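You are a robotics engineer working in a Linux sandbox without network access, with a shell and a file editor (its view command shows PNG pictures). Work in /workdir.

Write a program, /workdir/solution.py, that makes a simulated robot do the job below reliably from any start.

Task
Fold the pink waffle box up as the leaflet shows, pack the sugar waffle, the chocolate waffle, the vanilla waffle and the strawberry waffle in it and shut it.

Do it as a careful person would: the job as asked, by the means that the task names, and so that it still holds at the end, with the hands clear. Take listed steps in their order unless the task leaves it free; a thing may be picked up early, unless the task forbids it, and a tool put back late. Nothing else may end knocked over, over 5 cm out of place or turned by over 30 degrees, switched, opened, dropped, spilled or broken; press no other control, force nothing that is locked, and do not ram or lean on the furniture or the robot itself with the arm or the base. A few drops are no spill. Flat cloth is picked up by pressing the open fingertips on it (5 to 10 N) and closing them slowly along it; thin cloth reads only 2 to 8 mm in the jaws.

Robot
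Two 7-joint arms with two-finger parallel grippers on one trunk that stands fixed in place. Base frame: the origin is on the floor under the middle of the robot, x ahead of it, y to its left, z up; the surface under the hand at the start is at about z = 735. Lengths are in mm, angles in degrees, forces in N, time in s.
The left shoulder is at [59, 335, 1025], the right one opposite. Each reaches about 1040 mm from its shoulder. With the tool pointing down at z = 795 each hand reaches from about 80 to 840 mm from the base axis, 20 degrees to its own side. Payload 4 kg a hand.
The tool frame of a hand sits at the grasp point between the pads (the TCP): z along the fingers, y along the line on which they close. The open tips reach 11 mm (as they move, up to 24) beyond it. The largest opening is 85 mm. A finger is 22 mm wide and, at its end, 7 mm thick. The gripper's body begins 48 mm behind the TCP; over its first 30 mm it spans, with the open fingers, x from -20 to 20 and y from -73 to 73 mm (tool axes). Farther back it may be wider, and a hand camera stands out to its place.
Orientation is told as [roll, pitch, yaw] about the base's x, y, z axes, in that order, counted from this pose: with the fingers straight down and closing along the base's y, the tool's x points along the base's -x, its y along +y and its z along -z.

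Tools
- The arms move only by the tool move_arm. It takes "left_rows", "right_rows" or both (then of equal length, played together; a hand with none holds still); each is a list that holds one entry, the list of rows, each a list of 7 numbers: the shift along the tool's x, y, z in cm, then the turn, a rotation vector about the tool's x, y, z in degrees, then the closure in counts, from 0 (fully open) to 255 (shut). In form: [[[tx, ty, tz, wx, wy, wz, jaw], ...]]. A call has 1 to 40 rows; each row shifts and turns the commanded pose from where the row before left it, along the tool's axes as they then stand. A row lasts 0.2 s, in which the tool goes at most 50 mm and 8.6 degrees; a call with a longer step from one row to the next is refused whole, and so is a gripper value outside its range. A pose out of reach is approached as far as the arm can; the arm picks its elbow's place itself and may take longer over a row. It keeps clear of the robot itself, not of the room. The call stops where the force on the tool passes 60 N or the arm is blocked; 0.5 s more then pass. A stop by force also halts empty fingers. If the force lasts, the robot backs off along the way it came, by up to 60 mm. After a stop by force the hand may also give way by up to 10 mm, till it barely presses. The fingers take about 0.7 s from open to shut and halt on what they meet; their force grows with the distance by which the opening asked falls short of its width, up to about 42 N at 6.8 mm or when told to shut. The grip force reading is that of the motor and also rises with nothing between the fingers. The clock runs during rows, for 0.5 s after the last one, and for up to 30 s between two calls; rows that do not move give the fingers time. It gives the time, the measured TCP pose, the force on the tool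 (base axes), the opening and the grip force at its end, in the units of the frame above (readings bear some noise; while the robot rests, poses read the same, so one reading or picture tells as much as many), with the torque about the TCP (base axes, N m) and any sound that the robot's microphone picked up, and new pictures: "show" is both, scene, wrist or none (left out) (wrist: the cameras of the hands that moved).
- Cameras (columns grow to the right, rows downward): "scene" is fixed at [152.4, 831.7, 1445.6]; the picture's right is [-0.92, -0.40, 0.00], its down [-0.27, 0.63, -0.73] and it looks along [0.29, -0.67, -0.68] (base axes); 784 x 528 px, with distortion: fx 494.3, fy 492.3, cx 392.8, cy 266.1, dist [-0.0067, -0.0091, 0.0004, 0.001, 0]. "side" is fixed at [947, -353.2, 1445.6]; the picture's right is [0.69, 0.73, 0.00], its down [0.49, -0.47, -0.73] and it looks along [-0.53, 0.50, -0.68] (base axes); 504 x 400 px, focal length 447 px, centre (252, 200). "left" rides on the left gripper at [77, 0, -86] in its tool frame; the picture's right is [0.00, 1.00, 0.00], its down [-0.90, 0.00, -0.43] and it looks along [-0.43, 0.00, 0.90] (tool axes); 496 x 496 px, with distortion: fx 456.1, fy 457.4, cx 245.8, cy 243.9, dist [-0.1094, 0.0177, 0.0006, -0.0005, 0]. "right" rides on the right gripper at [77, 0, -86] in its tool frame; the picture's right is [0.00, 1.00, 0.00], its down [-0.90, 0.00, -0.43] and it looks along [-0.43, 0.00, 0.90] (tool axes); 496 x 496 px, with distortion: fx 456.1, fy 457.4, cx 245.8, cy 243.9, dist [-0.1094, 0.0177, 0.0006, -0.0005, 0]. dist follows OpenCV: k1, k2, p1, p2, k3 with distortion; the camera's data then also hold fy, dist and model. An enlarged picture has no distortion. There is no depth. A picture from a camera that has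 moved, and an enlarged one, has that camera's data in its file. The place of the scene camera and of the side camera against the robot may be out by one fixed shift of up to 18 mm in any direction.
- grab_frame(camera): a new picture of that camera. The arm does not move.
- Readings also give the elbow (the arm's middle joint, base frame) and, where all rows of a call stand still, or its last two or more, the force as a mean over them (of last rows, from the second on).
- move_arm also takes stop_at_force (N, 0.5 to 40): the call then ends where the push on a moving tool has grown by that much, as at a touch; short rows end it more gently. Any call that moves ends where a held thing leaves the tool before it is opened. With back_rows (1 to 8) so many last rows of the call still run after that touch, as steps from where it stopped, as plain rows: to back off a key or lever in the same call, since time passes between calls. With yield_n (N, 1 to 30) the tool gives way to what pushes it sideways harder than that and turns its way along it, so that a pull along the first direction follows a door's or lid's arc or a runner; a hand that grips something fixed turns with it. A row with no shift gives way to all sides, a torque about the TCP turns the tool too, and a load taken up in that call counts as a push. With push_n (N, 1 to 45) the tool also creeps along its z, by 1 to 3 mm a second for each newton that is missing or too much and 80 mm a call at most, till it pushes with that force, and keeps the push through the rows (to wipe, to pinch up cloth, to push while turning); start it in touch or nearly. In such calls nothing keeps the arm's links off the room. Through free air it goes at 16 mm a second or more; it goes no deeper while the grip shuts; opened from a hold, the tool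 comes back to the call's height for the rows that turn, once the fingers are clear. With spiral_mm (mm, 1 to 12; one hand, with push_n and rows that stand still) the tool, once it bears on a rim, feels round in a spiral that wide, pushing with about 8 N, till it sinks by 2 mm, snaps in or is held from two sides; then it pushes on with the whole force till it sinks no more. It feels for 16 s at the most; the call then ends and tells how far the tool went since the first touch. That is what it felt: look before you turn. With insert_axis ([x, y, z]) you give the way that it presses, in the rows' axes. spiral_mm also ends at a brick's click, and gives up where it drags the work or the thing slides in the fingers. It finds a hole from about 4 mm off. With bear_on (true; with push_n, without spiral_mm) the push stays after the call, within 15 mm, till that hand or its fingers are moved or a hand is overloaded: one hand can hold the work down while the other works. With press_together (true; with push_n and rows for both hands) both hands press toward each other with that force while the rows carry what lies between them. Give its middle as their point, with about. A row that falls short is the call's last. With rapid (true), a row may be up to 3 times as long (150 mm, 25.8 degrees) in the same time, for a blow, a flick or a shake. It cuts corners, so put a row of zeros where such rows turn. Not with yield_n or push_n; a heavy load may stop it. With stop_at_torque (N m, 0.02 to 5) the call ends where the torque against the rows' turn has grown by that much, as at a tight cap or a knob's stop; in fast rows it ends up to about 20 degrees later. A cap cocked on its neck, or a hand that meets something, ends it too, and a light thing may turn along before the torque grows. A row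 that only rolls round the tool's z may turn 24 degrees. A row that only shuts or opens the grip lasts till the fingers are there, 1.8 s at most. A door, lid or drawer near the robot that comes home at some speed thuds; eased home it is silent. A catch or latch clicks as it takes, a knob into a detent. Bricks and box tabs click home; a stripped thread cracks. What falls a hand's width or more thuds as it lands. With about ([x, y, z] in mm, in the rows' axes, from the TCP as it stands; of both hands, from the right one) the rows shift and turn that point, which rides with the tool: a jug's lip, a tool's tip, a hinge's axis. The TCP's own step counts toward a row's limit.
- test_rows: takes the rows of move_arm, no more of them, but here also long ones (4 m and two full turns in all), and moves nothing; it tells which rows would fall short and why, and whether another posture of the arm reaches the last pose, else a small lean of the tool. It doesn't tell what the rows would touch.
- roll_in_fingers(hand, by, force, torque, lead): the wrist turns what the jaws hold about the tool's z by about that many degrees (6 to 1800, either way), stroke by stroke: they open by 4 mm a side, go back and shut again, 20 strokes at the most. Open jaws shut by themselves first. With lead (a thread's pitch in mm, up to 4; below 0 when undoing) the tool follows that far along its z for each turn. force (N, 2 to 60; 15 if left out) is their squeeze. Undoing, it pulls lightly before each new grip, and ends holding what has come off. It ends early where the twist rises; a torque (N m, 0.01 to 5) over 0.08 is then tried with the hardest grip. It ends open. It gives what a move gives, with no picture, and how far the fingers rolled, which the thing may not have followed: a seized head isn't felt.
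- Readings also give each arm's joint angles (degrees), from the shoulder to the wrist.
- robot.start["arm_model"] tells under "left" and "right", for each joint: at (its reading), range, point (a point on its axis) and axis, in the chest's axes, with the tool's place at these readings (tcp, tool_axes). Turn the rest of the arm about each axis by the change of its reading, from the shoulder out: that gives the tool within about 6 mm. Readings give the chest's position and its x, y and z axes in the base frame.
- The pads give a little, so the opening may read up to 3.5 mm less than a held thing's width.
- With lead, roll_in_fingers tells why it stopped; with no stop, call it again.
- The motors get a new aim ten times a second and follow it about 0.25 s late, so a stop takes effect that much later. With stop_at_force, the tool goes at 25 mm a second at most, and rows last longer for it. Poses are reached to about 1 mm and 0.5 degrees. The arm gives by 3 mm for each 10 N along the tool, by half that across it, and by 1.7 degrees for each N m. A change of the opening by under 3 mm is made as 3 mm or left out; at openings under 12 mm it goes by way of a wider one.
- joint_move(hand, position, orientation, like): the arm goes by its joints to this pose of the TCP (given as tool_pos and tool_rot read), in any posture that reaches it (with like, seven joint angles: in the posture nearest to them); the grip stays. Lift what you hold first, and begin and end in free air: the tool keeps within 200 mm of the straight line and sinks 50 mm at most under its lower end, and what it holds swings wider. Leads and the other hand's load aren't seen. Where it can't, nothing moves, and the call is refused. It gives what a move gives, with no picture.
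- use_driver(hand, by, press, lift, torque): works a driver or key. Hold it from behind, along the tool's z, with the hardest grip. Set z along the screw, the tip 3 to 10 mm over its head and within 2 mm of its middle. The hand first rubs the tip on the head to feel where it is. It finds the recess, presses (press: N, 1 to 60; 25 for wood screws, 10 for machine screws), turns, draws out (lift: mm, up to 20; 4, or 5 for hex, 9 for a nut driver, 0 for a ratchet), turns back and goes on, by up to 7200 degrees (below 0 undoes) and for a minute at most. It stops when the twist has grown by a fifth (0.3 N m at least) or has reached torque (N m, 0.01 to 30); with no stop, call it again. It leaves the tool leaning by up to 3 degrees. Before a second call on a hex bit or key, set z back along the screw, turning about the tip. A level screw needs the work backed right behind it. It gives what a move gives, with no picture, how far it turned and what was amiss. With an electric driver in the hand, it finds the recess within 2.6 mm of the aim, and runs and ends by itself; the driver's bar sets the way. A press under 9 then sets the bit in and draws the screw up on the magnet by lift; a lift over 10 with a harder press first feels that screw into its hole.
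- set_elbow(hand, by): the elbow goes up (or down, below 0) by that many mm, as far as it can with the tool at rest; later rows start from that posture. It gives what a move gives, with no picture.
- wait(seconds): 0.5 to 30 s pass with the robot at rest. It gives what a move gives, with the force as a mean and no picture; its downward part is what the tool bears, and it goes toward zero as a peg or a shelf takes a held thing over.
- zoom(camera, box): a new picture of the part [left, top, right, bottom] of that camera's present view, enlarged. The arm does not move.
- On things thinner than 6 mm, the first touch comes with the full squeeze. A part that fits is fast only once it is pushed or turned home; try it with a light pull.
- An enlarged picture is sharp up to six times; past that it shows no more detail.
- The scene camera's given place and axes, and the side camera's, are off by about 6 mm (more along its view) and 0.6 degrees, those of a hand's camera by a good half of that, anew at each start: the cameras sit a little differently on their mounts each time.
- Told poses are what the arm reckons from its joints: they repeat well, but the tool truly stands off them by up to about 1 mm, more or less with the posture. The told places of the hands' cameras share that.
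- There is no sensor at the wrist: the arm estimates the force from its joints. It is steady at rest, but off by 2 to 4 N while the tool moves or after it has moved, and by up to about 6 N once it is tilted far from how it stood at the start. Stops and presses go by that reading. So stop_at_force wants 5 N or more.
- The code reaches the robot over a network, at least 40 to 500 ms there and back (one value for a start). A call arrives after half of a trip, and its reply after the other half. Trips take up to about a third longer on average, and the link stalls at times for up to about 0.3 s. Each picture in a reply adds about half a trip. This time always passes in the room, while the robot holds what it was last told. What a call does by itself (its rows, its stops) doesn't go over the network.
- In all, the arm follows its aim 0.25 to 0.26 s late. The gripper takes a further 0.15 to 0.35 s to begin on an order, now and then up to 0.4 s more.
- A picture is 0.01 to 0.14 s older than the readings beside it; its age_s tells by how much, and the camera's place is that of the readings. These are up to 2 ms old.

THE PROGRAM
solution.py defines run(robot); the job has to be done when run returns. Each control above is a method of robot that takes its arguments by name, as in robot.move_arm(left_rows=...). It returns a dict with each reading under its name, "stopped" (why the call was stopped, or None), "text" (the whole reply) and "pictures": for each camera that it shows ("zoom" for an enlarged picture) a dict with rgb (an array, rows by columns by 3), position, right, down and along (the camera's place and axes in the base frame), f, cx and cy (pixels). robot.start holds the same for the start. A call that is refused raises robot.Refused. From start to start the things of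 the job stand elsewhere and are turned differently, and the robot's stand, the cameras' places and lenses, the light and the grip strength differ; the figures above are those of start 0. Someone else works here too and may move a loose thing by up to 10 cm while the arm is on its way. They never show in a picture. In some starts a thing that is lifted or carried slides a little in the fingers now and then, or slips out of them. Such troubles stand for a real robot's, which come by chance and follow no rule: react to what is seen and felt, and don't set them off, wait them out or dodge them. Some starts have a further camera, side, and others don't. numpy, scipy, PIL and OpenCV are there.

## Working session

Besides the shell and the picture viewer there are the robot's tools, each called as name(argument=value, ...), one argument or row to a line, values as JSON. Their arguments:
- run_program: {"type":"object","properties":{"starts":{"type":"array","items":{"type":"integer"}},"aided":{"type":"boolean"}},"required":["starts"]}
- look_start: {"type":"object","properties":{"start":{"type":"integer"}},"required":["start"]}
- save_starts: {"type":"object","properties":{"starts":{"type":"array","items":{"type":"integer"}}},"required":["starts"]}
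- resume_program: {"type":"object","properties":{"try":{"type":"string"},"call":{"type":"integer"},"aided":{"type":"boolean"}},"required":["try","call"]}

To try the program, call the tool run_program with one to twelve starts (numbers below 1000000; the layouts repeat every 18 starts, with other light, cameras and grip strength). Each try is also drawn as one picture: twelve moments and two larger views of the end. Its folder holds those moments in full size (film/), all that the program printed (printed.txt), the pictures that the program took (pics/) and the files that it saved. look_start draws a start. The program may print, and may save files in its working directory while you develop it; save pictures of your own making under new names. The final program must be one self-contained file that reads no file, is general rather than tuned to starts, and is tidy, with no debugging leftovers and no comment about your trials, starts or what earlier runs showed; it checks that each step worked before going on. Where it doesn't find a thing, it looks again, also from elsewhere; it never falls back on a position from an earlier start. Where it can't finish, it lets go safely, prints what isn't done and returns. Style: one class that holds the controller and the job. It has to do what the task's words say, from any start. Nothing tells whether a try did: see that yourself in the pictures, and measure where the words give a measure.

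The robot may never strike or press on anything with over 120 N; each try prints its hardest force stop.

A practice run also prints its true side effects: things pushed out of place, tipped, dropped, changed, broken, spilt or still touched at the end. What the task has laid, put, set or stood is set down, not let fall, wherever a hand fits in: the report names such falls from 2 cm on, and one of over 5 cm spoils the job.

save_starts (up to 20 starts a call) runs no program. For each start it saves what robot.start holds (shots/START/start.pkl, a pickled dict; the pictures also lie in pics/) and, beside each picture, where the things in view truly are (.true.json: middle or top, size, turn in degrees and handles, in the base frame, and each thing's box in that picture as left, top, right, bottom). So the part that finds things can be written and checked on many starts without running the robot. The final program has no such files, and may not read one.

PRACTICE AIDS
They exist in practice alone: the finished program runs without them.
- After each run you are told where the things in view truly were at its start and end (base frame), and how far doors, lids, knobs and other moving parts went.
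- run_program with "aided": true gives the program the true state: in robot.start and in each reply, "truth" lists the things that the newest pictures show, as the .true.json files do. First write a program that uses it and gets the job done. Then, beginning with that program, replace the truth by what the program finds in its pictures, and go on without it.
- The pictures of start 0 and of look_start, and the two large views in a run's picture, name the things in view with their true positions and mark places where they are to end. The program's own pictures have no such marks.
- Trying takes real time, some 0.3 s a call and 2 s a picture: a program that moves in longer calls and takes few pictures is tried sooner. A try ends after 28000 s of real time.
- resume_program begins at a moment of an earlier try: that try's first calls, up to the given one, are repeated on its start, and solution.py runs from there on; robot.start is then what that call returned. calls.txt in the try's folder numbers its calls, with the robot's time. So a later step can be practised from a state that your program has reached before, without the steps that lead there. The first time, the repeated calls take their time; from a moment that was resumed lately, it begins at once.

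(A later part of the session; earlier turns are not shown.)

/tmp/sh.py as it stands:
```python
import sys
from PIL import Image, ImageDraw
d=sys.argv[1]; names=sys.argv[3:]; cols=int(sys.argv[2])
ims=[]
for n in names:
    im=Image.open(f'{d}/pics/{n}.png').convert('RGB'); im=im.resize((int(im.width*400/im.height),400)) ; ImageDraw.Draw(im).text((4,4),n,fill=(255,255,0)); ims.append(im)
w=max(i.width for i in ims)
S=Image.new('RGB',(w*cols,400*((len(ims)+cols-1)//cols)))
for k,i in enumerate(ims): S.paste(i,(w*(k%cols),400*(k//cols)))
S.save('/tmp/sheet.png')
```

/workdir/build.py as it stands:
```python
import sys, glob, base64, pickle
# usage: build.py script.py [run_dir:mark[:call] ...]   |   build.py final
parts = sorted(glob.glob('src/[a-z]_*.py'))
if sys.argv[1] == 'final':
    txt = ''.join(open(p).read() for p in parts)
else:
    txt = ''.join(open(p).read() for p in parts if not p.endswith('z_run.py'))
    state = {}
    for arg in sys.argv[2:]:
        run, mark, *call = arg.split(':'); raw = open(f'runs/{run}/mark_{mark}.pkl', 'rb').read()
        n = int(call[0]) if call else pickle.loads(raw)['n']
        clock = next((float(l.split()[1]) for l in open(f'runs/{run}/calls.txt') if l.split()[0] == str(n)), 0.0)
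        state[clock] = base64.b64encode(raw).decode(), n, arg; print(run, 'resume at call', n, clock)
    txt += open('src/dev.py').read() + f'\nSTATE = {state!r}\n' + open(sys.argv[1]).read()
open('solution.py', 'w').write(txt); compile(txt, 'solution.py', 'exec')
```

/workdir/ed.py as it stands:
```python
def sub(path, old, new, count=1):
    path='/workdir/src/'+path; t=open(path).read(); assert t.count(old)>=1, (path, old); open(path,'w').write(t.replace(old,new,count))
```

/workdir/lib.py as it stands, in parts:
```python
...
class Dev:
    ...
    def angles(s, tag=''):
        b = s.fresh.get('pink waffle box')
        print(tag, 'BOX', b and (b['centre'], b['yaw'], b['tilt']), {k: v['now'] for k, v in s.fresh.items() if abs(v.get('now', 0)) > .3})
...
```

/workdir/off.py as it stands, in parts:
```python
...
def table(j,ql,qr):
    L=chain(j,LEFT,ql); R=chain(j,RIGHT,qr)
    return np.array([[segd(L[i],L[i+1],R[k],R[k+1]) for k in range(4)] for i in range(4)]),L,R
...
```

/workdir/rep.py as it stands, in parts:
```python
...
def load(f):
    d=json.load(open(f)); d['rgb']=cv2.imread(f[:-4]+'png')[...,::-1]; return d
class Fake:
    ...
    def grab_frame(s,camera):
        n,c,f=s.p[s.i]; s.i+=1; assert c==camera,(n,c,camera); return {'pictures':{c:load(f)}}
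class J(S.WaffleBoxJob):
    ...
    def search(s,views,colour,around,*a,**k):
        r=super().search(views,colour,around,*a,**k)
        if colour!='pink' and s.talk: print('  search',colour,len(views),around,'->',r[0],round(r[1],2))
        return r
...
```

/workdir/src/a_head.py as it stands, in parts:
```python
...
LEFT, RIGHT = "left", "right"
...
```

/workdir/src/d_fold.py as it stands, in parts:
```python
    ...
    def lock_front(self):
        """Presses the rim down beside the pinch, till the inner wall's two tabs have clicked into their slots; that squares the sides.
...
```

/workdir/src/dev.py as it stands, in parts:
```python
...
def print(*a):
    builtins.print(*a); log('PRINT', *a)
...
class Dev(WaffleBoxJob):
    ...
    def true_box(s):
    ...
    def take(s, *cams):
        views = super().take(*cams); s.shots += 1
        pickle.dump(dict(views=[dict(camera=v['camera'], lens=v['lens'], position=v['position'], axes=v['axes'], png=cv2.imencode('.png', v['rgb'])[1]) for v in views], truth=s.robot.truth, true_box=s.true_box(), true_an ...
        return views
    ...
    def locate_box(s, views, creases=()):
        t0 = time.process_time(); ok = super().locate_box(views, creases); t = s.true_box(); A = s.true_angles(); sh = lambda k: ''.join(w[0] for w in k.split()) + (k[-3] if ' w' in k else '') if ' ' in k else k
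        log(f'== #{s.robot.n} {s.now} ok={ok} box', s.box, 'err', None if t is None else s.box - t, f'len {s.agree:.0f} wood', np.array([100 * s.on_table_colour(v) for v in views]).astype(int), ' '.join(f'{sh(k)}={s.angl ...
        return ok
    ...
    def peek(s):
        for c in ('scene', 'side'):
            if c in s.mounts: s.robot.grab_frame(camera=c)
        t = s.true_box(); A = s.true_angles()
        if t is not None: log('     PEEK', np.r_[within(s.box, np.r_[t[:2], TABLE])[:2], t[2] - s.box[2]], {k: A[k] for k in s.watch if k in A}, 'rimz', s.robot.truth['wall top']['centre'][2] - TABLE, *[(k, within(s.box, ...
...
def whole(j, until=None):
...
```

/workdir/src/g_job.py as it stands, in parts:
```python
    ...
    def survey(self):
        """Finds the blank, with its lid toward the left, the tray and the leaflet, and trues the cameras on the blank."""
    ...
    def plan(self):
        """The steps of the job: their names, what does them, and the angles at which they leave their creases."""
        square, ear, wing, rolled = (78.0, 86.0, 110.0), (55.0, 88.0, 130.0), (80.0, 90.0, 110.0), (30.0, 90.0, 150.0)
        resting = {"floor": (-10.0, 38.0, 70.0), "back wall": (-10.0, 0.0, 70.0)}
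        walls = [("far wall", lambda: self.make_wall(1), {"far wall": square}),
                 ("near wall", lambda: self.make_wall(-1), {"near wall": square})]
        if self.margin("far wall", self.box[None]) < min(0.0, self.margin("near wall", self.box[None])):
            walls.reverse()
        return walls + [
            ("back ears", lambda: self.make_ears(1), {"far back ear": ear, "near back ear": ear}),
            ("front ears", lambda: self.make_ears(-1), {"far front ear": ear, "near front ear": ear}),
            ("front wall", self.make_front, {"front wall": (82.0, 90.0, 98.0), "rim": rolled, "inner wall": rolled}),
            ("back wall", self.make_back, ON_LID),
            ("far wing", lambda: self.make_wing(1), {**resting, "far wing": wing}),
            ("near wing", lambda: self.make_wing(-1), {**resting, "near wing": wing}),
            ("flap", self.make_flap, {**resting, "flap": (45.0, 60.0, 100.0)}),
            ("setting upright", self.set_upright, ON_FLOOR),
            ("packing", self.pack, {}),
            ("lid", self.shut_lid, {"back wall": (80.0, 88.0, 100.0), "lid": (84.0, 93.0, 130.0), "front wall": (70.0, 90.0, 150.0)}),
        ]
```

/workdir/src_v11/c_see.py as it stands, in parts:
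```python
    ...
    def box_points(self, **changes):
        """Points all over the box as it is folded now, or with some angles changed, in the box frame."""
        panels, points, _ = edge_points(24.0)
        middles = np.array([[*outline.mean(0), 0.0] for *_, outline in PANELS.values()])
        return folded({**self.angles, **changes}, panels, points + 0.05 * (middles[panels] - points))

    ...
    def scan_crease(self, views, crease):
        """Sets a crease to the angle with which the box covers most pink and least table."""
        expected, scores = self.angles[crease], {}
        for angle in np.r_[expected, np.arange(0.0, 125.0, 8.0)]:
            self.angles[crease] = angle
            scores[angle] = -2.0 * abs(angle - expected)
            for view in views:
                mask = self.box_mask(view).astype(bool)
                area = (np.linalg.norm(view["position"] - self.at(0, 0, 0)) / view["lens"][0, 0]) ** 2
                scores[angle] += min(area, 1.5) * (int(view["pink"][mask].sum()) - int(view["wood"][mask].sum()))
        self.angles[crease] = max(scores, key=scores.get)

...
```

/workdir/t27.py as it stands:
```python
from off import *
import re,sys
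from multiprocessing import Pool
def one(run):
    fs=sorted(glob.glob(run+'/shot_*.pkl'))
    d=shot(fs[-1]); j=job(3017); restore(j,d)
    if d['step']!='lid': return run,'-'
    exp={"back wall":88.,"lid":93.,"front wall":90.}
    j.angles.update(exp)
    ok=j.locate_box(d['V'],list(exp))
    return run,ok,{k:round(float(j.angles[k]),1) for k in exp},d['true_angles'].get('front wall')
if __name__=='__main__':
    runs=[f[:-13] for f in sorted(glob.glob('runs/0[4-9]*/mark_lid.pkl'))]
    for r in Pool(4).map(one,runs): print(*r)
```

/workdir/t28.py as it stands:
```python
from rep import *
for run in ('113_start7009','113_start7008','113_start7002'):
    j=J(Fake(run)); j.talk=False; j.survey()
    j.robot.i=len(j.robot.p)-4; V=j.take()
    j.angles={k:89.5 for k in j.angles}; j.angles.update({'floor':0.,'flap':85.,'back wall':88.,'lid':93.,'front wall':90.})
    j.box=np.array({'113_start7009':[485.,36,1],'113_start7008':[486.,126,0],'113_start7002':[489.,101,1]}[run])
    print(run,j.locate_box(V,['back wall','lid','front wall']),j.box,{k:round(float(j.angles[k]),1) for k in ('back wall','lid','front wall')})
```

View /tmp/packed_113.png

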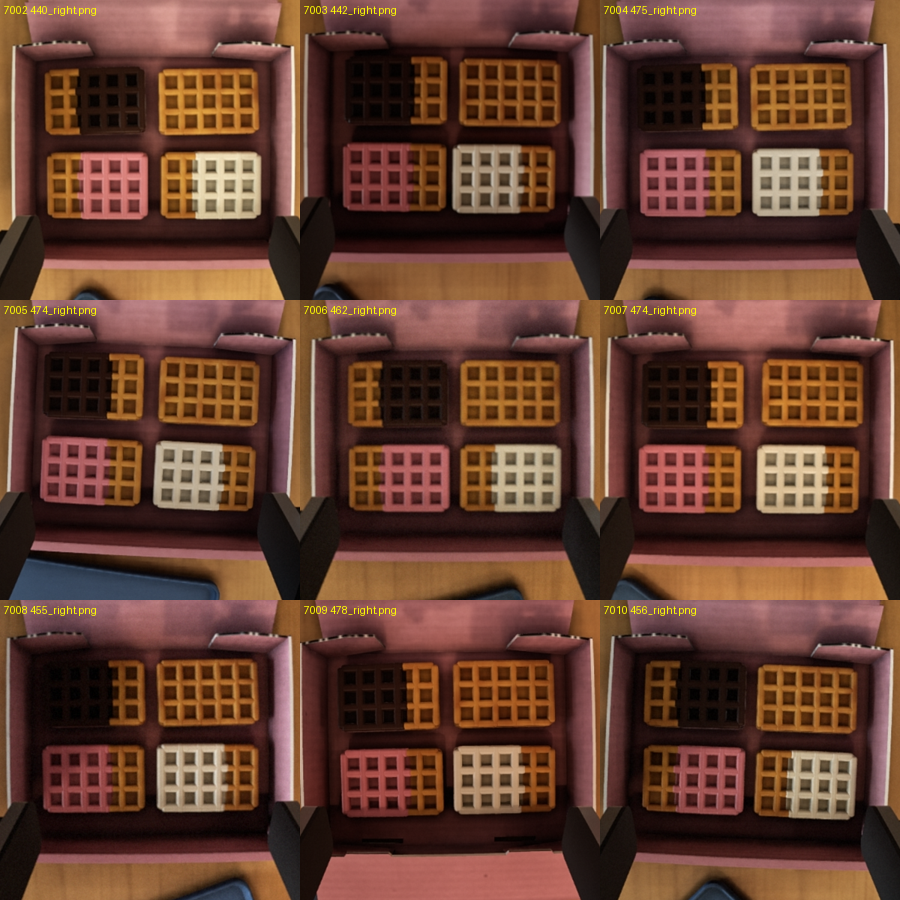

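```bash
cd /workdir && cat > mkmark.py <<'E'
# makes a mark for a try of the final build, from its survey's pictures:  mkmark.py RUN
from rep import *
run=sys.argv[1]; j=J(Fake(run)); j.talk=False; j.survey()
d=pickle.load(open('runs/097_start5013/mark_front_ears.pkl','rb'))
for k in ('mounts','casts','tray','leaflet','box'): d['state'][k]=getattr(j,k)
d['n']=-1; pickle.dump(d,open(f'runs/{run}/mark_s.pkl','wb')); print(d['state'].keys(), d['state']['angles'], d['state']['done'])
E
python3 mkmark.py 113_start7009; cat > exp.py <<'E'
def script(j):
    j.now = 'front wall'; j.relief = {}
    j.watch = ('front wall', 'rim', 'inner wall')
    j.robot.grab_frame(camera='scene'); j.robot.grab_frame(camera='side')
    j.box = j.true_box(); j.pinched = True; j.clicks = 0
    j.angles.update({'front wall': 89., 'rim': 90., 'inner wall': 90.})
    j.peek()
    if j.case.endswith('160'):
        j.opening = {LEFT: 85.0, RIGHT: 8.3}; j.box = j.box - [0, 2.3, 0]
        j.lock_front(); j.peek()
    else:
        j.opening = {LEFT: 85.0, RIGHT: 85.0}
        whole(j, 'back wall'); j.peek()
    print('clicks', j.clicks)
E
python3 build.py exp.py 113_start7009:s:160 113_start7009:s:174; ls runs/112_start6014/pics | grep right.png | tr '\n' ' '
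```

```text
dict_keys(['shoulder', 'aim', 'opening', 'relief', 'clicks', 'pinched', 'carrying', 'mounts', 'casts', 'angles', 'box', 'tray', 'leaflet', 'arms', 'done', 'shots', 'now', 'last', 'agree']) {'floor': 0.0, 'far wall': np.float64(84.71808142126395), 'near wall': np.float64(84.33269757455861), 'far front ear': np.float64(87.18240090896724), 'far back ear': np.float64(83.22728148339792), 'near front ear': np.float64(87.86506689054663), 'near back ear': np.float64(89.50678494074855), 'front wall': 0.0, 'rim': 0.0, 'inner wall': 0.0, 'back wall': 0.0, 'lid': 0.0, 'far wing': 0.0, 'near wing': 0.0, 'flap': 0.0} ['survey', 'far wall', 'near wall', 'back ears', 'front ears']
113_start7009 resume at call 160 304.2
113_start7009 resume at call 174 331.7
000_right.png 005_right.png 015_right.png 019_right.png 023_right.png 031_right.png 048_right.png 055_right.png 065_right.png 070_right.png 077_right.png 094_right.png 099_right.png 106_right.png 123_right.png 128_right.png 135_right.png 152_right.png 157_right.png 164_right.png 176_right.png 181_right.png 188_right.png 215_right.png 220_right.png 227_right.png 247_right.png 253_right.png 269_right.png 275_right.png 284_right.png 290_right.png 297_right.png 312_right.png 318_right.png 325_right.png 340_right.png 346_right.png 353_right.png 369_right.png 375_right.png 385_right.png 389_right.png 391_right.png 393_right.png 395_right.png 404_right.png 410_right.png 413_right.png 419_right.png 421_right.png 423_right.png 425_right.png 431_right.png 437_right.png 440_right.png 446_right.png 448_right.png 450_right.png 452_right.png 459_right.png 465_right.png 468_right.png 474_right.png 476_right.png 478_right.png 480_right.png 489_right.png 495_right.png 498_right.png 504_right.png 508_right.png 513_right.png 520_right.png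 547_right.png 
```

resume_program(
  try="113_start7009",
  call=160,
  aided=true,
)

```text
start 7009: the program ran to its end; ended at 329 s after 16 calls; force stops 0; side effects: none; picture: runs/117_start7009/film.png
truly, at the start (base frame, mm): pink waffle box middle [417.0, 227.0, 736.0], turned 9.0 degrees; sugar waffle middle [411.0, -136.0, 749.0], turned 164.0 degrees; pink waffle box inside top [417.0, 229.0, 737.0], turned 9.0 degrees; chocolate waffle middle [388.0, -208.0, 749.0], turned 159.0 degrees; vanilla waffle middle [520.0, -170.0, 749.0], turned 161.0 degrees; strawberry waffle middle [497.0, -243.0, 749.0], turned 165.0 degrees; waffle tray middle [454.0, -189.0, 741.0], turned 72.0 degrees; pink waffle box right side middle [546.0, 247.0, 736.0], turned to 0.0 degrees (shut 90.0, open 0.0); pink waffle box right front ear middle [563.0, 137.0, 736.0], turned to -0.0 degrees (shut 90.0, open 0.0); pink waffle box right back ear middle [529.0, 355.0, 736.0], turned to 0.0 degrees (shut 90.0, open 0.0); pink waffle box front wall middle [434.0, 119.0, 736.0], turned to -0.0 degrees (shut 90.0, open 0.0); pink waffle box back wall middle [401.0, 336.0, 736.0], turned to -0.0 degrees (shut 90.0, open 0.0); pink waffle box wall top middle [438.0, 92.0, 736.0], turned to -0.0 degrees (shut 90.0, open 0.0); pink waffle box inner wall middle [442.0, 65.0, 736.0], turned to -0.0 degrees (shut 90.0, open 0.0); pink waffle box left side middle [288.0, 208.0, 736.0], turned to 0.0 degrees (shut 90.0, open 0.0); waffle box leaflet middle [795.0, 197.0, 868.0], turned -77.0 degrees
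truly, at the end (base frame, mm): pink waffle box middle [483.0, 222.0, 736.0], turned 0.0 degrees; sugar waffle middle [411.0, -136.0, 749.0], turned 164.0 degrees; pink waffle box inside top [483.0, 223.0, 738.0], turned 0.0 degrees; chocolate waffle middle [388.0, -208.0, 749.0], turned 159.0 degrees; vanilla waffle middle [520.0, -170.0, 749.0], turned 161.0 degrees; strawberry waffle middle [497.0, -243.0, 749.0], turned 165.0 degrees; pink waffle box wall top middle [482.0, 139.0, 785.0], turned to 84.0 degrees (shut 90.0, open 0.0); pink waffle box right back ear middle [563.0, 307.0, 761.0], turned to 85.7 degrees (shut 90.0, open 0.0); pink waffle box inner wall middle [482.0, 142.0, 762.0], turned to 95.1 degrees (shut 90.0, open 0.0); pink waffle box front wall middle [482.0, 136.0, 761.0], turned to 89.4 degrees (shut 90.0, open 0.0); pink waffle box right side middle [589.0, 222.0, 761.0], turned to 89.0 degrees (shut 90.0, open 0.0); pink waffle box right front ear middle [560.0, 139.0, 761.0], turned to 89.6 degrees (shut 90.0, open 0.0); pink waffle box back wall middle [483.0, 332.0, 736.0], turned to -0.1 degrees (shut 90.0, open 0.0); pink waffle box left side middle [376.0, 222.0, 761.0], turned to 89.0 degrees (shut 90.0, open 0.0); pink waffle box left back ear middle [403.0, 307.0, 761.0], turned to 84.6 degrees (shut 90.0, open 0.0); pink waffle box right lid wing middle [604.0, 441.0, 736.0], turned to 0.1 degrees (shut 90.0, open 0.0)
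truly, parts that move: pink waffle box right side turns from 90 (shut) to 0 (open) degrees: 0 at the start, 0 to 142 on the way, 89 at the end; pink waffle box right front ear turns from 90 (shut) to 0 (open) degrees: -0 at the start, -12.7 to 146.1 on the way, 89.6 at the end; pink waffle box right back ear turns from 90 (shut) to 0 (open) degrees: 0 at the start, -12.7 to 148.9 on the way, 85.7 at the end; pink waffle box front wall turns from 90 (shut) to 0 (open) degrees: -0 at the start, -0 to 89.8 on the way, 89.4 at the end; pink waffle box back wall turns from 90 (shut) to 0 (open) degrees: -0 at the start, -0.2 to 1.2 on the way, -0.1 at the end; pink waffle box wall top turns from 90 (shut) to 0 (open) degrees: -0 at the start, -0 to 98.1 on the way, 84 at the end; pink waffle box inner wall turns from 90 (shut) to 0 (open) degrees: -0 at the start, -0 to 109.3 on the way, 95.1 at the end; pink waffle box left side turns from 90 (shut) to 0 (open) degrees: 0 at the start, 0 to 143.7 on the way, 89 at the end
clicks 2
```

resume_program(
  try="113_start7009",
  call=174,
  aided=true,
)

```text
start 7009: the program ran to its end; ended at 438 s after 55 calls; force stops 0; side effects: none; picture: runs/118_start7009/film.png
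truly, at the start (base frame, mm): pink waffle box middle [417.0, 227.0, 736.0], turned 9.0 degrees; sugar waffle middle [411.0, -136.0, 749.0], turned 164.0 degrees; pink waffle box inside top [417.0, 229.0, 737.0], turned 9.0 degrees; chocolate waffle middle [388.0, -208.0, 749.0], turned 159.0 degrees; vanilla waffle middle [520.0, -170.0, 749.0], turned 161.0 degrees; strawberry waffle middle [497.0, -243.0, 749.0], turned 165.0 degrees; waffle tray middle [454.0, -189.0, 741.0], turned 72.0 degrees; pink waffle box right side middle [546.0, 247.0, 736.0], turned to 0.0 degrees (shut 90.0, open 0.0); pink waffle box right front ear middle [563.0, 137.0, 736.0], turned to -0.0 degrees (shut 90.0, open 0.0); pink waffle box right back ear middle [529.0, 355.0, 736.0], turned to 0.0 degrees (shut 90.0, open 0.0); pink waffle box front wall middle [434.0, 119.0, 736.0], turned to -0.0 degrees (shut 90.0, open 0.0); pink waffle box back wall middle [401.0, 336.0, 736.0], turned to -0.0 degrees (shut 90.0, open 0.0); pink waffle box wall top middle [438.0, 92.0, 736.0], turned to -0.0 degrees (shut 90.0, open 0.0); pink waffle box inner wall middle [442.0, 65.0, 736.0], turned to -0.0 degrees (shut 90.0, open 0.0); pink waffle box left side middle [288.0, 208.0, 736.0], turned to 0.0 degrees (shut 90.0, open 0.0); waffle box leaflet middle [795.0, 197.0, 868.0], turned -77.0 degrees
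truly, at the end (base frame, mm): pink waffle box middle [482.0, 244.0, 790.0], turned 0.0 degrees; sugar waffle middle [411.0, -136.0, 749.0], turned 164.0 degrees; pink waffle box inside top [482.0, 246.0, 790.0], turned 0.0 degrees; chocolate waffle middle [388.0, -208.0, 749.0], turned 159.0 degrees; vanilla waffle middle [520.0, -170.0, 749.0], turned 161.0 degrees; strawberry waffle middle [497.0, -243.0, 749.0], turned 165.0 degrees; pink waffle box front wall middle [482.0, 193.0, 864.0], turned to 89.4 degrees (shut 90.0, open 0.0); pink waffle box wall top middle [482.0, 211.0, 881.0], turned to 83.6 degrees (shut 90.0, open 0.0); pink waffle box inner wall middle [482.0, 199.0, 860.0], turned to 95.5 degrees (shut 90.0, open 0.0); pink waffle box right side middle [588.0, 260.0, 809.0], turned to 90.2 degrees (shut 90.0, open 0.0); pink waffle box left side middle [375.0, 260.0, 809.0], turned to 88.9 degrees (shut 90.0, open 0.0); pink waffle box lid middle [482.0, 441.0, 736.0], turned to -0.3 degrees (shut 90.0, open 0.0); pink waffle box lid flap middle [482.0, 542.0, 736.0], turned to -0.0 degrees (shut 90.0, open 0.0); pink waffle box left back ear middle [402.0, 326.0, 756.0], turned to 85.1 degrees (shut 90.0, open 0.0); pink waffle box right back ear middle [561.0, 325.0, 756.0], turned to 86.7 degrees (shut 90.0, open 0.0); pink waffle box back wall middle [482.0, 335.0, 736.0], turned to 39.5 degrees (shut 90.0, open 0.0)
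truly, parts that move: pink waffle box right side turns from 90 (shut) to 0 (open) degrees: 0 at the start, 0 to 90.2 on the way, 90.2 at the end; pink waffle box right front ear turns from 90 (shut) to 0 (open) degrees: -0 at the start, -0 to -0 on the way, -0 at the end; pink waffle box right back ear turns from 90 (shut) to 0 (open) degrees: 0 at the start, 0 to 107.1 on the way, 86.7 at the end; pink waffle box front wall turns from 90 (shut) to 0 (open) degrees: -0 at the start, -0 to 89.8 on the way, 89.4 at the end; pink waffle box back wall turns from 90 (shut) to 0 (open) degrees: -0 at the start, -0.1 to 91.1 on the way, 39.5 at the end; pink waffle box wall top turns from 90 (shut) to 0 (open) degrees: -0 at the start, -0 to 84.2 on the way, 83.6 at the end; pink waffle box inner wall turns from 90 (shut) to 0 (open) degrees: -0 at the start, -0 to 107.7 on the way, 95.5 at the end; pink waffle box left side turns from 90 (shut) to 0 (open) degrees: 0 at the start, 0 to 89 on the way, 88.9 at the end
clicks 2
```

```bash
cd /workdir && cat runs/117_start7009/log.txt runs/118_start7009/log.txt | sed 's/ q \[.*\] gap/ gap/' | cut -c1-200
```

```text
     PEEK [0. 0. 0.] {'front wall': 89.7, 'rim': 71.0, 'inner wall': 107.5} rimz 51.0 ('inner wall', array([  0.2, -79.6,  28. ]))
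#165 307s l tip [-6.2 92.2 12. ] lag [ 5.5 -1.1 16.3] att [ 0 10  0] F [ 1.   0.1 -0.1] w84.8 g0.0 gap175 
#166 308s l tip [-5.6 91.5 37.5] lag [-0.6  0.6 -0.5] att [ 0 10  0] F [1.5 0.3 2.4] w84.8 g0.1 gap176 
#167 312s l tip [84.2 59.6 62.6] lag [0.8 0.5 0.9] att [90 18  0] F [ 1.5 -2.1  1.1] w0.0 g24.8 gap203 
#168 314s l tip [ 84.5 -82.9  62.7] lag [0.5 0.3 0.8] att [90 18  0] F [ 0.8 -0.7  0.6] w0.0 g24.1 gap145 
#169 316s l tip [ 85.1 -82.7  53.5] lag [ -0.1   0.1 -26. ] att [90 18  0] F [ 2.3 -1.2  3.3] w0.0 g24.6 gap145 touch
#170 319s l tip [ 84.8 -82.7  53.4] lag [  0.2   0.1 -25.9] att [90 18  0] F [-0.8 -2.1  5.3] w0.0 g24.3 gap145 touch
#171 320s r tip [ -0.8 -79.7  10.5] lag [-1.  -1.2  0.4] att [ 0 -8  0] F [-0.9 -1.6 -1.6] w8.0 g12.3 gap146 
#172 323s l tip [ 85.2 -82.   52.4] lag [ -0.3  -0.7 -24.9] att [90 18  0] F [-0.2 -0.9  3.6] w0.0 g24.5 gap146 touch
     HEARD click, click
#173 326s l tip [84.6 58.3 62.1] lag [0.5 1.7 1.3] att [90 18  0] F [ 2.1 -1.5  0.5] w0.0 g24.2 gap200 
#174 329s r tip [  1.2 -81.4  81.6] lag [-1.1 -1.  -0.1] att [ 0 -8  0] F [ 0.1 -1.5 -2.4] w30.0 g0.0 gap195 
     PEEK [0.6 3.7 0. ] {'front wall': 89.4, 'rim': 84.0, 'inner wall': 95.1} rimz 50.0 ('inner wall', array([  0.2, -76.3,  27. ]))
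PRINT clicks 2
     PEEK [0. 0. 0.] {'front wall': 89.7, 'rim': 71.2, 'inner wall': 107.3} rimz 51.0 ('inner wall', array([  0.2, -79.8,  28. ]))
STEP front wall box [482.8 221.8  -0. ] margin [27.9]
#179 337s l tip [ 0.7 87.2 83.2] lag [-0.7  0.8  0.2] att [ 0 10  0] F [ 0.5 -1.   0. ] w85.2 g0.1 gap270 
== #183 front wall ok=True box [481.5 222.8  -0. ] err [-1.3  1.   0. ] len 3130 wood [2 3 0 0] rim=90/71.2 iwa=90/107.3 cpu0.5
#184 340s l tip [ 1.7 86.   6.8] lag [-0.4  1.   0.1] att [ 0 10  0] F [ 1.6 -1.8  0.3] w85.2 g0.1 gap273 
#185 341s l tip [ 2.  85.8  3.6] lag [-0.6  1.2  3.3] att [0 9 0] F [-9.5  1.7 35. ] w85.6 g0.6 gap272 
#186 343s l tip [ 2.  86.1  3.5] lag [-8.2  3.4  3.4] att [0 8 0] F [ 3.2 -1.4 31.2] w85.6 g1.1 gap272 
== #190 front wall ok=True box [481.3 222.8  -0. ] err [-1.5  1.   0. ] len 3050 wood [2 3 0 0] rim=90/71.1 iwa=90/107.2 cpu0.4
#191 348s r tip [ -0.8 -74.3  64.8] lag [ 0.8 -0.1 -1.2] att [ 0 -8  0] F [-1.2 -1.7 -4.3] w46.4 g0.0 gap169 
#192 352s r tip [  1.1 -69.1  11.8] lag [-1.   1.6 -2.1] att [ 0 -8  0] F [ 2.1 -6.1  2.9] w39.2 g3.1 gap160 
#193 355s r tip [ -0.  -84.4  12.9] lag [-0.1  1.8  4.5] att [ 0 -8  0] F [ 3.2 -2.7 -8. ] w8.4 g10.5 gap174 
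#194 358s r tip [ -0.3 -84.3  10.6] lag [ 0.2  1.9 -0.1] att [ 0 -8  0] F [ 1.9 -4.7 -2.4] w8.8 g3.4 gap175 
#195 360s l tip [ 2.4 85.7 32.6] lag [-1.   1.3 19.7] att [ 0 10  0] F [0.6 0.4 0.3] w85.2 g0.0 gap173 
#196 364s l tip [84.5 60.5 62.4] lag [ 0.5 -0.4  1.1] att [90 18  0] F [ 1.9  0.5 -0.8] w0.0 g24.4 gap204 
#197 366s l tip [ 84.5 -82.6  62.8] lag [0.5 0.  0.7] att [90 18  0] F [ 1.5  0.3 -0.3] w0.0 g23.8 gap145 
#198 368s l tip [ 84.6 -81.9  52.6] lag [  0.4  -0.7 -25.1] att [90 18  0] F [0.  1.1 3.3] w0.0 g23.3 gap144 touch
     HEARD click, click
#199 370s l tip [84.7 59.6 62.5] lag [0.3 0.4 1. ] att [90 18  0] F [ 1.4 -1.5 -0.6] w0.0 g24.0 gap203 
#200 374s r tip [  0.8 -82.9  80.9] lag [-0.9  0.5  0.6] att [ 0 -8  0] F [-0.4 -0.8 -1.2] w30.0 g0.1 gap190 
#201 376s l tip [ -0.4 224.6 238.9] lag [0.4 1.  1.6] att [90  0 25] F [ 3.1 -2.8  0. ] w85.2 g0.0 gap357 
#202 381s r tip [   0.9 -114.4  226.6] lag [-1.   0.4 -0.1] att [-90   0 -35] F [-2.7  0.2 -3. ] w85.2 g0.1 gap450 
== #206 front wall ok=True box [481.2 224.7  -0. ] err [-1.2  0.7 -0.4] len 4320 wood [0 0 0 0] fwa=91/89.4 rim=91/83.6 iwa=90/95.5 cpu1.0
    waffle tray [ 452.2 -190.2  252.5] true None
    waffle box leaflet [702.  180.   11.8] true ([795.0, 197.0], -77.0)
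@@ MARK front wall call 206 clock 380.7
STEP back wall box [481.2 224.7  -0. ] margin [28.9]
#207 386s r tip [ -18.9 -344.4  225.9] lag [-1.1  0.4  0.6] att [-90   0 -35] F [-0.2  1.1 -4.1] w85.2 g0.1 gap658 
#208 392s l tip [105.7  58.9  75.3] lag [0.7 0.5 1.5] att [-90   0 -43] F [-0.2  1.2  0.6] w30.0 g0.1 gap236 
== #212 back wall ok=True box [480.9 225.9  -0. ] err [-1.5  1.8 -0.4] len 2665 wood [0 0 0 0] rim=91/83.6 iwa=90/95.5 cpu0.5
#213 396s l tip [106.3  56.7  19.4] lag [0.4 1.5 1. ] att [-90   0 -43] F [ 0.1 -0.4  0.1] w30.0 g0.0 gap222 
#214 398s l tip [106.2  57.3  18.9] lag [0.4 1.5 1. ] att [-90   0 -43] F [ 0.  -0.5  0.2] w2.4 g23.8 gap222 
#215 403s l tip [107.4 103.   28.2] lag [ -0.7   0.  -10.5] att [-90   0  48] F [-1.8  1.3 17.9] w2.4 g24.2 gap633 
#216 405s r tip [  -0.3 -110.1  121.5] lag [ 0.2  0.1 -0.2] att [-90   0 -35] F [-3.1 -0.6 -1.7] w85.2 g0.2 gap395 
#217 410s r tip [  0.3  77.2 121.6] lag [-0.3  4.3 -0.3] att [-90   0 -35] F [-2.7 -6.9 -2.1] w85.6 g0.7 gap233 
#219 421s r tip [  -0.8 -111.4  122. ] lag [ 0.7  1.4 -0.6] att [-90   0 -35] F [-2.2 -0.1 -1.4] w85.2 g0.2 gap397 
#220 425s l tip [106.7  77.8  33.1] lag [-0.   1.3 -0.8] att [-90   0   1] F [ 2.  -1.7  3. ] w2.4 g23.3 gap277 
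#221 427s l tip [105.9  78.  107.3] lag [0.8 1.1 0.8] att [-90   0   1] F [ 0.7 -1.6  0.6] w30.0 g0.1 gap277 
#222 433s l tip [ -1.1 224.1 239.1] lag [1.1 1.5 1.4] att [90  0 25] F [ 2.2 -0.8  0.5] w85.2 g0.0 gap464 
#223 434s r tip [   0.7 -114.7  226.4] lag [-0.8  0.7  0.1] att [-90   0 -35] F [-0.9 -0.2 -1.2] w85.2 g0.1 gap449 
== #227 back wall ok=True box [481.5 225.5  -0. ] err [-0.5  0.  -0. ] len 4065 wood [0 0 0 0] floor=40/39.2 rim=91/83.6 iwa=90/95.5 bwa=0/0.3 cpu0.8
    waffle tray [ 452.2 -190.2  252.5] true ([454.0, -189.0], 72.0)
@@ MARK back wall call 227 clock 434.3
     PEEK [ 0.5 -0.   0. ] {'front wall': 89.4, 'rim': 83.6, 'inner wall': 95.5} rimz 146.0 ('inner wall', array([  0.5, -26.5, 125. ]))
PRINT clicks 2
```

```bash
cd /workdir && python3 /tmp/sh.py runs/112_start6014 4 135_right 152_right 157_right 181_right 220_right 253_right 513_right 520_right; ls runs/112_start6014/pics | grep right.png | sed -n '19,30p' | tr '\n' ' '; sed -n '120,165p' runs/112_start6014/calls.txt | awk '{printf "%s:%s:%s ", $1,$2,substr($4,1,4)}'
```

```text
157_right.png 164_right.png 176_right.png 181_right.png 188_right.png 215_right.png 220_right.png 227_right.png 247_right.png 253_right.png 269_right.png 275_right.png 120:208.0:grab 121:210.9:move 122:214.9:move 123:220.1:wait 124:221.5:move 125:224.2:move 126:228.2:move 127:233.4:wait 128:235.0:move 129:236.8:move 130:240.8:move 131:243.2:move 132:243.4:grab 133:243.6:grab 134:243.8:grab 135:244.1:grab 136:248.6:move 137:248.7:grab 138:248.9:grab 139:249.2:grab 140:249.4:grab 141:250.9:move 142:252.3:move 143:253.6:move 144:253.7:grab 145:253.9:grab 146:254.2:grab 147:254.4:grab 148:257.1:move 149:261.1:move 150:266.3:wait 151:267.8:move 152:269.6:move 153:273.7:move 154:276.1:move 155:276.3:grab 156:276.5:grab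 157:276.7:grab 158:276.9:grab 159:281.5:move 160:281.6:grab 161:281.9:grab 162:282.1:grab 163:282.4:grab 164:283.8:move 165:285.3:move 
```

View /tmp/sheet.png

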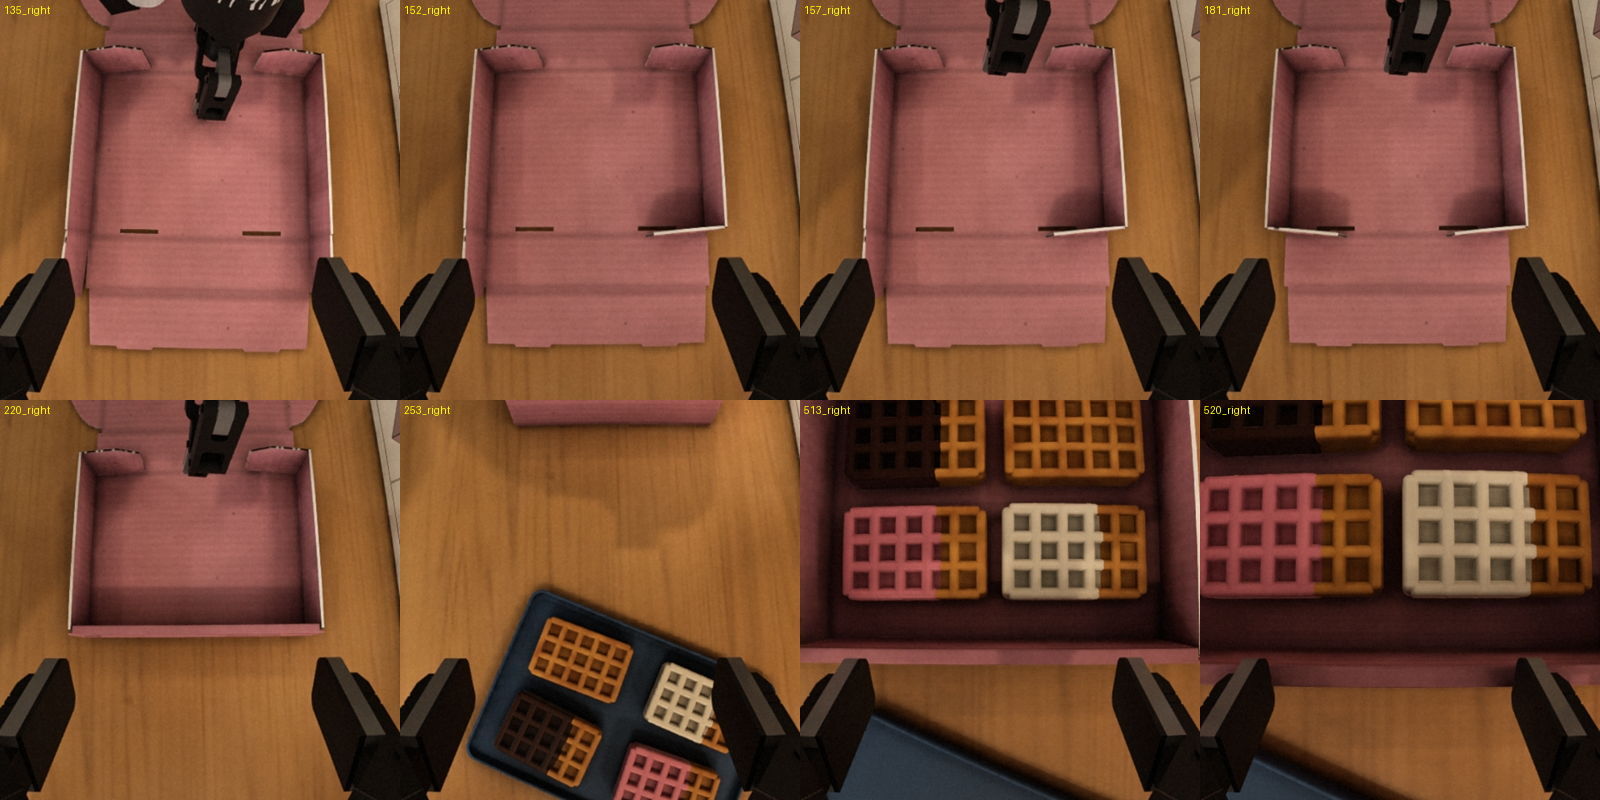

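```bash
cd /workdir && python3 build.py final && cat > t29.py <<'E'
# replays the check after the front wall on tries of the final build
from rep import *
from multiprocessing import Pool
def one(run):
    j=J(Fake(run)); j.talk=False; j.survey()
    L=[l.split() for l in open(f'runs/{run}/calls.txt')]
    k=[x[3] for x in L]; t=[float(x[1]) for x in L]
    i=[i for i,x in enumerate(k) if x=='wait' and 2.0<t[i]-t[i-1]<3.6][0]
    g=sum(x=='grab_frame' for x in k[:i]); n=len(j.mounts)
    j.angles.update({c:85. for c in j.angles if 'ear' in c.split() or c in('far wall','near wall')})
    j.robot.i=g-3*n; V=j.take()
    j.box,_=j.search(V,'pink',np.array([480.,220,0]),200,30,j.box_points(),step=18.); j.locate_box(V,['far front ear','near front ear','far back ear','near back ear'])
    j.locate_box(j.take()); j.locate_box(j.take()); b=j.box
    V=j.take()
    j.angles.update(dict.fromkeys(("far wall", "near wall", "far front ear", "near front ear"), 89.5))
    C=['front wall','rim','inner wall']; j.angles.update(dict.fromkeys(C,90.))
    ok=j.locate_box(V,C)
    return run,ok,j.box-b,[round(float(j.angles[c]),1) for c in C]
if __name__=='__main__':
    runs=[os.path.basename(d) for d in sorted(glob.glob('runs/10[45]_*')+glob.glob('runs/11[23]_*'))]
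    for r in Pool(4).map(one,runs): print(*r)
E
time python3 t29.py
```

```text
104_start6012 True [-0.09  0.94 -0.04] [90.7, 90.6, 90.0]
104_start6013 True [-0.38  1.02  0.06] [91.4, 90.2, 90.0]
104_start6014 True [0.19 1.06 0.37] [90.0, 94.1, 92.6]
104_start6015 True [0.18 0.44 0.12] [90.1, 86.6, 90.2]
104_start6016 True [0.06 0.8  0.17] [90.8, 90.1, 90.0]
104_start6017 True [ 0.57  0.36 -0.4 ] [90.9, 89.8, 90.0]
104_start6018 True [-0.14  1.46  0.05] [90.6, 90.3, 90.0]
104_start6019 True [-0.18  0.52  0.22] [90.0, 88.1, 90.0]
104_start6020 True [0.12 1.04 0.24] [88.9, 90.0, 90.0]
105_start6021 True [0.6  1.17 0.13] [90.0, 88.5, 90.0]
105_start6022 True [-0.27 -0.33  0.05] [90.9, 90.5, 90.0]
105_start6023 True [-0.1   0.07  0.06] [90.5, 88.9, 90.0]
105_start6024 True [0.25 0.44 0.08] [91.1, 90.1, 90.0]
105_start6025 True [ 0.6   0.96 -0.05] [90.8, 89.7, 90.0]
105_start6026 True [-1.12  1.61 -0.13] [91.0, 90.2, 90.0]
105_start6027 True [-0.14  1.35  0.17] [91.2, 91.2, 90.0]
105_start6028 True [0.18 0.37 0.  ] [91.0, 90.5, 90.0]
105_start6029 True [-0.04  0.89 -0.02] [89.9, 88.7, 90.0]
112_start6014 True [0.13 1.58 0.37] [101.2, 90.0, 90.0]
112_start6027 True [-0.54  1.35  0.16] [91.1, 93.8, 92.7]
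112_start6029 True [-0.13 -0.18  0.09] [89.7, 88.8, 90.0]
113_start7002 True [ 0.34 -3.01  0.19] [90.0, 101.3, 85.4]
113_start7003 True [ 0.39  0.11 -0.04] [90.3, 89.7, 90.0]
113_start7004 True [0.69 1.03 0.33] [90.5, 89.2, 90.0]
113_start7005 True [0.05 1.69 0.12] [90.6, 90.0, 90.0]
113_start7006 True [0.79 1.24 0.21] [91.2, 90.0, 90.0]
113_start7007 True [-0.02  0.71  0.21] [91.0, 90.3, 90.0]
113_start7008 True [-0.05  0.41  0.2 ] [91.3, 72.9, 91.9]
113_start7009 True [0.74 1.44 0.16] [91.5, 90.6, 90.0]
113_start7010 True [-0.19 -0.19 -0.05] [89.6, 97.4, 89.0]
real	2m52.513s
user	5m30.016s
sys	0m7.925s
```

```bash
cd /workdir && python3 - <<'E'
from ed import sub
sub('c_see.py', '''        """Sets a crease to the angle with which the box covers most pink and least table."""
''', '''        """Sets a crease to the angle with which the box covers most pink and least table; the front wall stops at the ears."""
''')
sub('c_see.py', '''np.arange(0.0, 125.0, 8.0)]:''', '''np.arange(0.0, 90.0 if crease == "front wall" else 125.0, 8.0)]:''')
sub('g_job.py', '''"front wall": (70.0, 90.0, 150.0)''', '''"front wall": (70.0, 90.0, 110.0)''')
E
python3 build.py final; export OMP_NUM_THREADS=1 OPENBLAS_NUM_THREADS=1; python3 t29.py | awk '{printf "%s | ", $0} NR%2==0{print ""}'; python3 t27.py | sed "s/runs.//; s/'back wall': //; s/'lid': //; s/'front wall': //" | awk '{printf "%s | ", $0} NR%3==0{print ""}'; python3 t28.py
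```

```text
104_start6012 True [-0.09  0.94 -0.04] [90.7, 90.6, 90.0] | 104_start6013 True [-0.38  1.02  0.06] [91.4, 90.2, 90.0] | 
104_start6014 True [0.19 1.06 0.37] [90.0, 94.1, 92.6] | 104_start6015 True [0.18 0.44 0.12] [90.1, 86.6, 90.2] | 
104_start6016 True [0.06 0.8  0.17] [90.8, 90.1, 90.0] | 104_start6017 True [ 0.57  0.36 -0.4 ] [90.9, 89.8, 90.0] | 
104_start6018 True [-0.14  1.46  0.05] [90.6, 90.3, 90.0] | 104_start6019 True [-0.18  0.52  0.22] [90.0, 88.1, 90.0] | 
104_start6020 True [0.12 1.04 0.24] [88.9, 90.0, 90.0] | 105_start6021 True [0.6  1.17 0.13] [90.0, 88.5, 90.0] | 
105_start6022 True [-0.27 -0.33  0.05] [90.9, 90.5, 90.0] | 105_start6023 True [-0.1   0.07  0.06] [90.5, 88.9, 90.0] | 
105_start6024 True [0.25 0.44 0.08] [91.1, 90.1, 90.0] | 105_start6025 True [ 0.6   0.96 -0.05] [90.8, 89.7, 90.0] | 
105_start6026 True [-1.12  1.61 -0.13] [91.0, 90.2, 90.0] | 105_start6027 True [-0.14  1.35  0.17] [91.2, 91.2, 90.0] | 
105_start6028 True [0.18 0.37 0.  ] [91.0, 90.5, 90.0] | 105_start6029 True [-0.04  0.89 -0.02] [89.9, 88.7, 90.0] | 
112_start6014 True [0.13 1.76 0.37] [89.8, 90.0, 90.0] | 112_start6027 True [-0.54  1.35  0.16] [91.1, 93.8, 92.7] | 
112_start6029 True [-0.13 -0.18  0.09] [89.7, 88.8, 90.0] | 113_start7002 True [ 0.34 -3.01  0.19] [90.0, 101.3, 85.4] | 
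113_start7003 True [ 0.39  0.11 -0.04] [90.3, 89.7, 90.0] | 113_start7004 True [0.69 1.03 0.33] [90.5, 89.2, 90.0] | 
113_start7005 True [0.05 1.69 0.12] [90.6, 90.0, 90.0] | 113_start7006 True [0.79 1.24 0.21] [91.2, 90.0, 90.0] | 
113_start7007 True [-0.02  0.71  0.21] [91.0, 90.3, 90.0] | 113_start7008 True [-0.05  0.41  0.2 ] [91.3, 72.9, 91.9] | 
113_start7009 True [0.74 1.44 0.16] [91.5, 90.6, 90.0] | 113_start7010 True [-0.19 -0.19 -0.05] [89.6, 97.4, 89.0] | 
044_start108 True {88.8, 88.0, 90.6} 89.4 | 044_start109 True {90.6, 93.0, 88.6} 89.4 | 044_start110 True {89.2, 93.0, 91.4} 89.5 | 
044_start112 True {89.8, 93.0, 88.8} 89.4 | 044_start113 True {89.4, 93.0, 89.5} 89.5 | 044_start114 True {89.6, 80.0, 88.5} 89.4 | 
044_start115 True {89.1, 93.0, 89.3} 89.4 | 044_start117 True {90.0, 88.0, 88.7} 89.4 | 044_start118 True {88.6, 93.0, 90.3} 89.5 | 
044_start122 True {90.0, 93.0, 88.8} 89.4 | 046_start1013 True {89.5, 93.0, 88.6} 89.4 | 046_start1014 True {89.6, 93.0, 88.7} 89.4 | 
046_start1016 True {87.7, 88.0, 91.7} 89.4 | 046_start1017 True {87.0, 88.0, 92.9} 89.5 | 049_start1013 True {89.5, 93.0, 88.6} 89.4 | 
050_start1015 True {89.8, 88.0, 89.0} 89.4 | 051_start1014 True {89.6, 93.0, 89.2} 89.4 | 055_start1016 True {85.6, 93.0, 93.5} 89.4 | 
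056_start2016 True {89.5, 88.0, 88.9} 89.4 | 056_start2017 True {89.4, 88.0, 89.6} 89.5 | 056_start2018 True {88.6, 88.0, 90.4} 89.4 | 
056_start2019 True {89.7, 93.0, 88.8} 89.4 | 056_start2020 True {90.0, 93.0, 88.9} 89.5 | 056_start2021 True {89.6, 93.0, 91.3} 89.5 | 
056_start2022 True {85.0, 93.0, 93.4} 89.5 | 056_start2023 True {85.0, 93.0, 94.6} 89.5 | 056_start2024 True {89.2, 93.0, 88.8} 89.5 | 
060_start2025 True {89.9, 93.0, 87.7} 89.5 | 060_start2026 True {86.9, 93.0, 92.4} 89.4 | 060_start2027 True {90.0, 93.0, 89.3} 89.4 | 
060_start2028 True {89.2, 96.0, 89.0} 89.4 | 060_start2029 True {88.8, 93.0, 90.1} 89.5 | 060_start2030 True {89.1, 88.0, 88.9} 89.5 | 
060_start2031 True {89.7, 93.0, 89.0} 89.4 | 060_start2032 True {88.9, 93.0, 88.8} 89.4 | 060_start2033 True {88.8, 93.0, 90.4} 89.5 | 
079_start3017 True {89.6, 93.0, 89.2} 89.5 | 079_start4014 True {89.8, 93.0, 89.4} 89.5 | 079_start4015 True {88.6, 93.0, 91.3} 89.5 | 
079_start4033 True {87.2, 93.0, 91.6} 89.5 | 079_start4043 True {85.8, 93.0, 93.0} 89.5 | 079_start4067 True {91.0, 93.0, 86.8} 89.5 | 
079_start4074 True {90.1, 93.0, 88.7} 89.4 | 079_start4096 True {88.5, 93.0, 88.8} 89.4 | 079_start4099 True {90.0, 93.0, 89.5} 89.5 | 
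079_start4104 True {88.2, 93.0, 89.5} 89.4 | 079_start4113 True {89.9, 93.0, 89.3} 89.4 | 080_start4001 True {90.0, 93.0, 89.5} 89.5 | 
080_start4034 True {84.5, 93.0, 98.5} 89.5 | 080_start4063 True {89.9, 93.0, 89.0} 89.4 | 080_start4072 True {89.5, 93.0, 90.6} 89.4 | 
080_start4086 True {88.2, 88.0, 88.2} 89.5 | 113_start7009 True [484.93  34.48   1.15] {'back wall': 88.0, 'lid': 104.0, 'front wall': 40.8}
113_start7008 True [486.59 126.27   0.22] {'back wall': 89.1, 'lid': 88.0, 'front wall': 88.9}
113_start7002 True [489.75  99.49   0.59] {'back wall': 88.6, 'lid': 93.0, 'front wall': 90.3}
```

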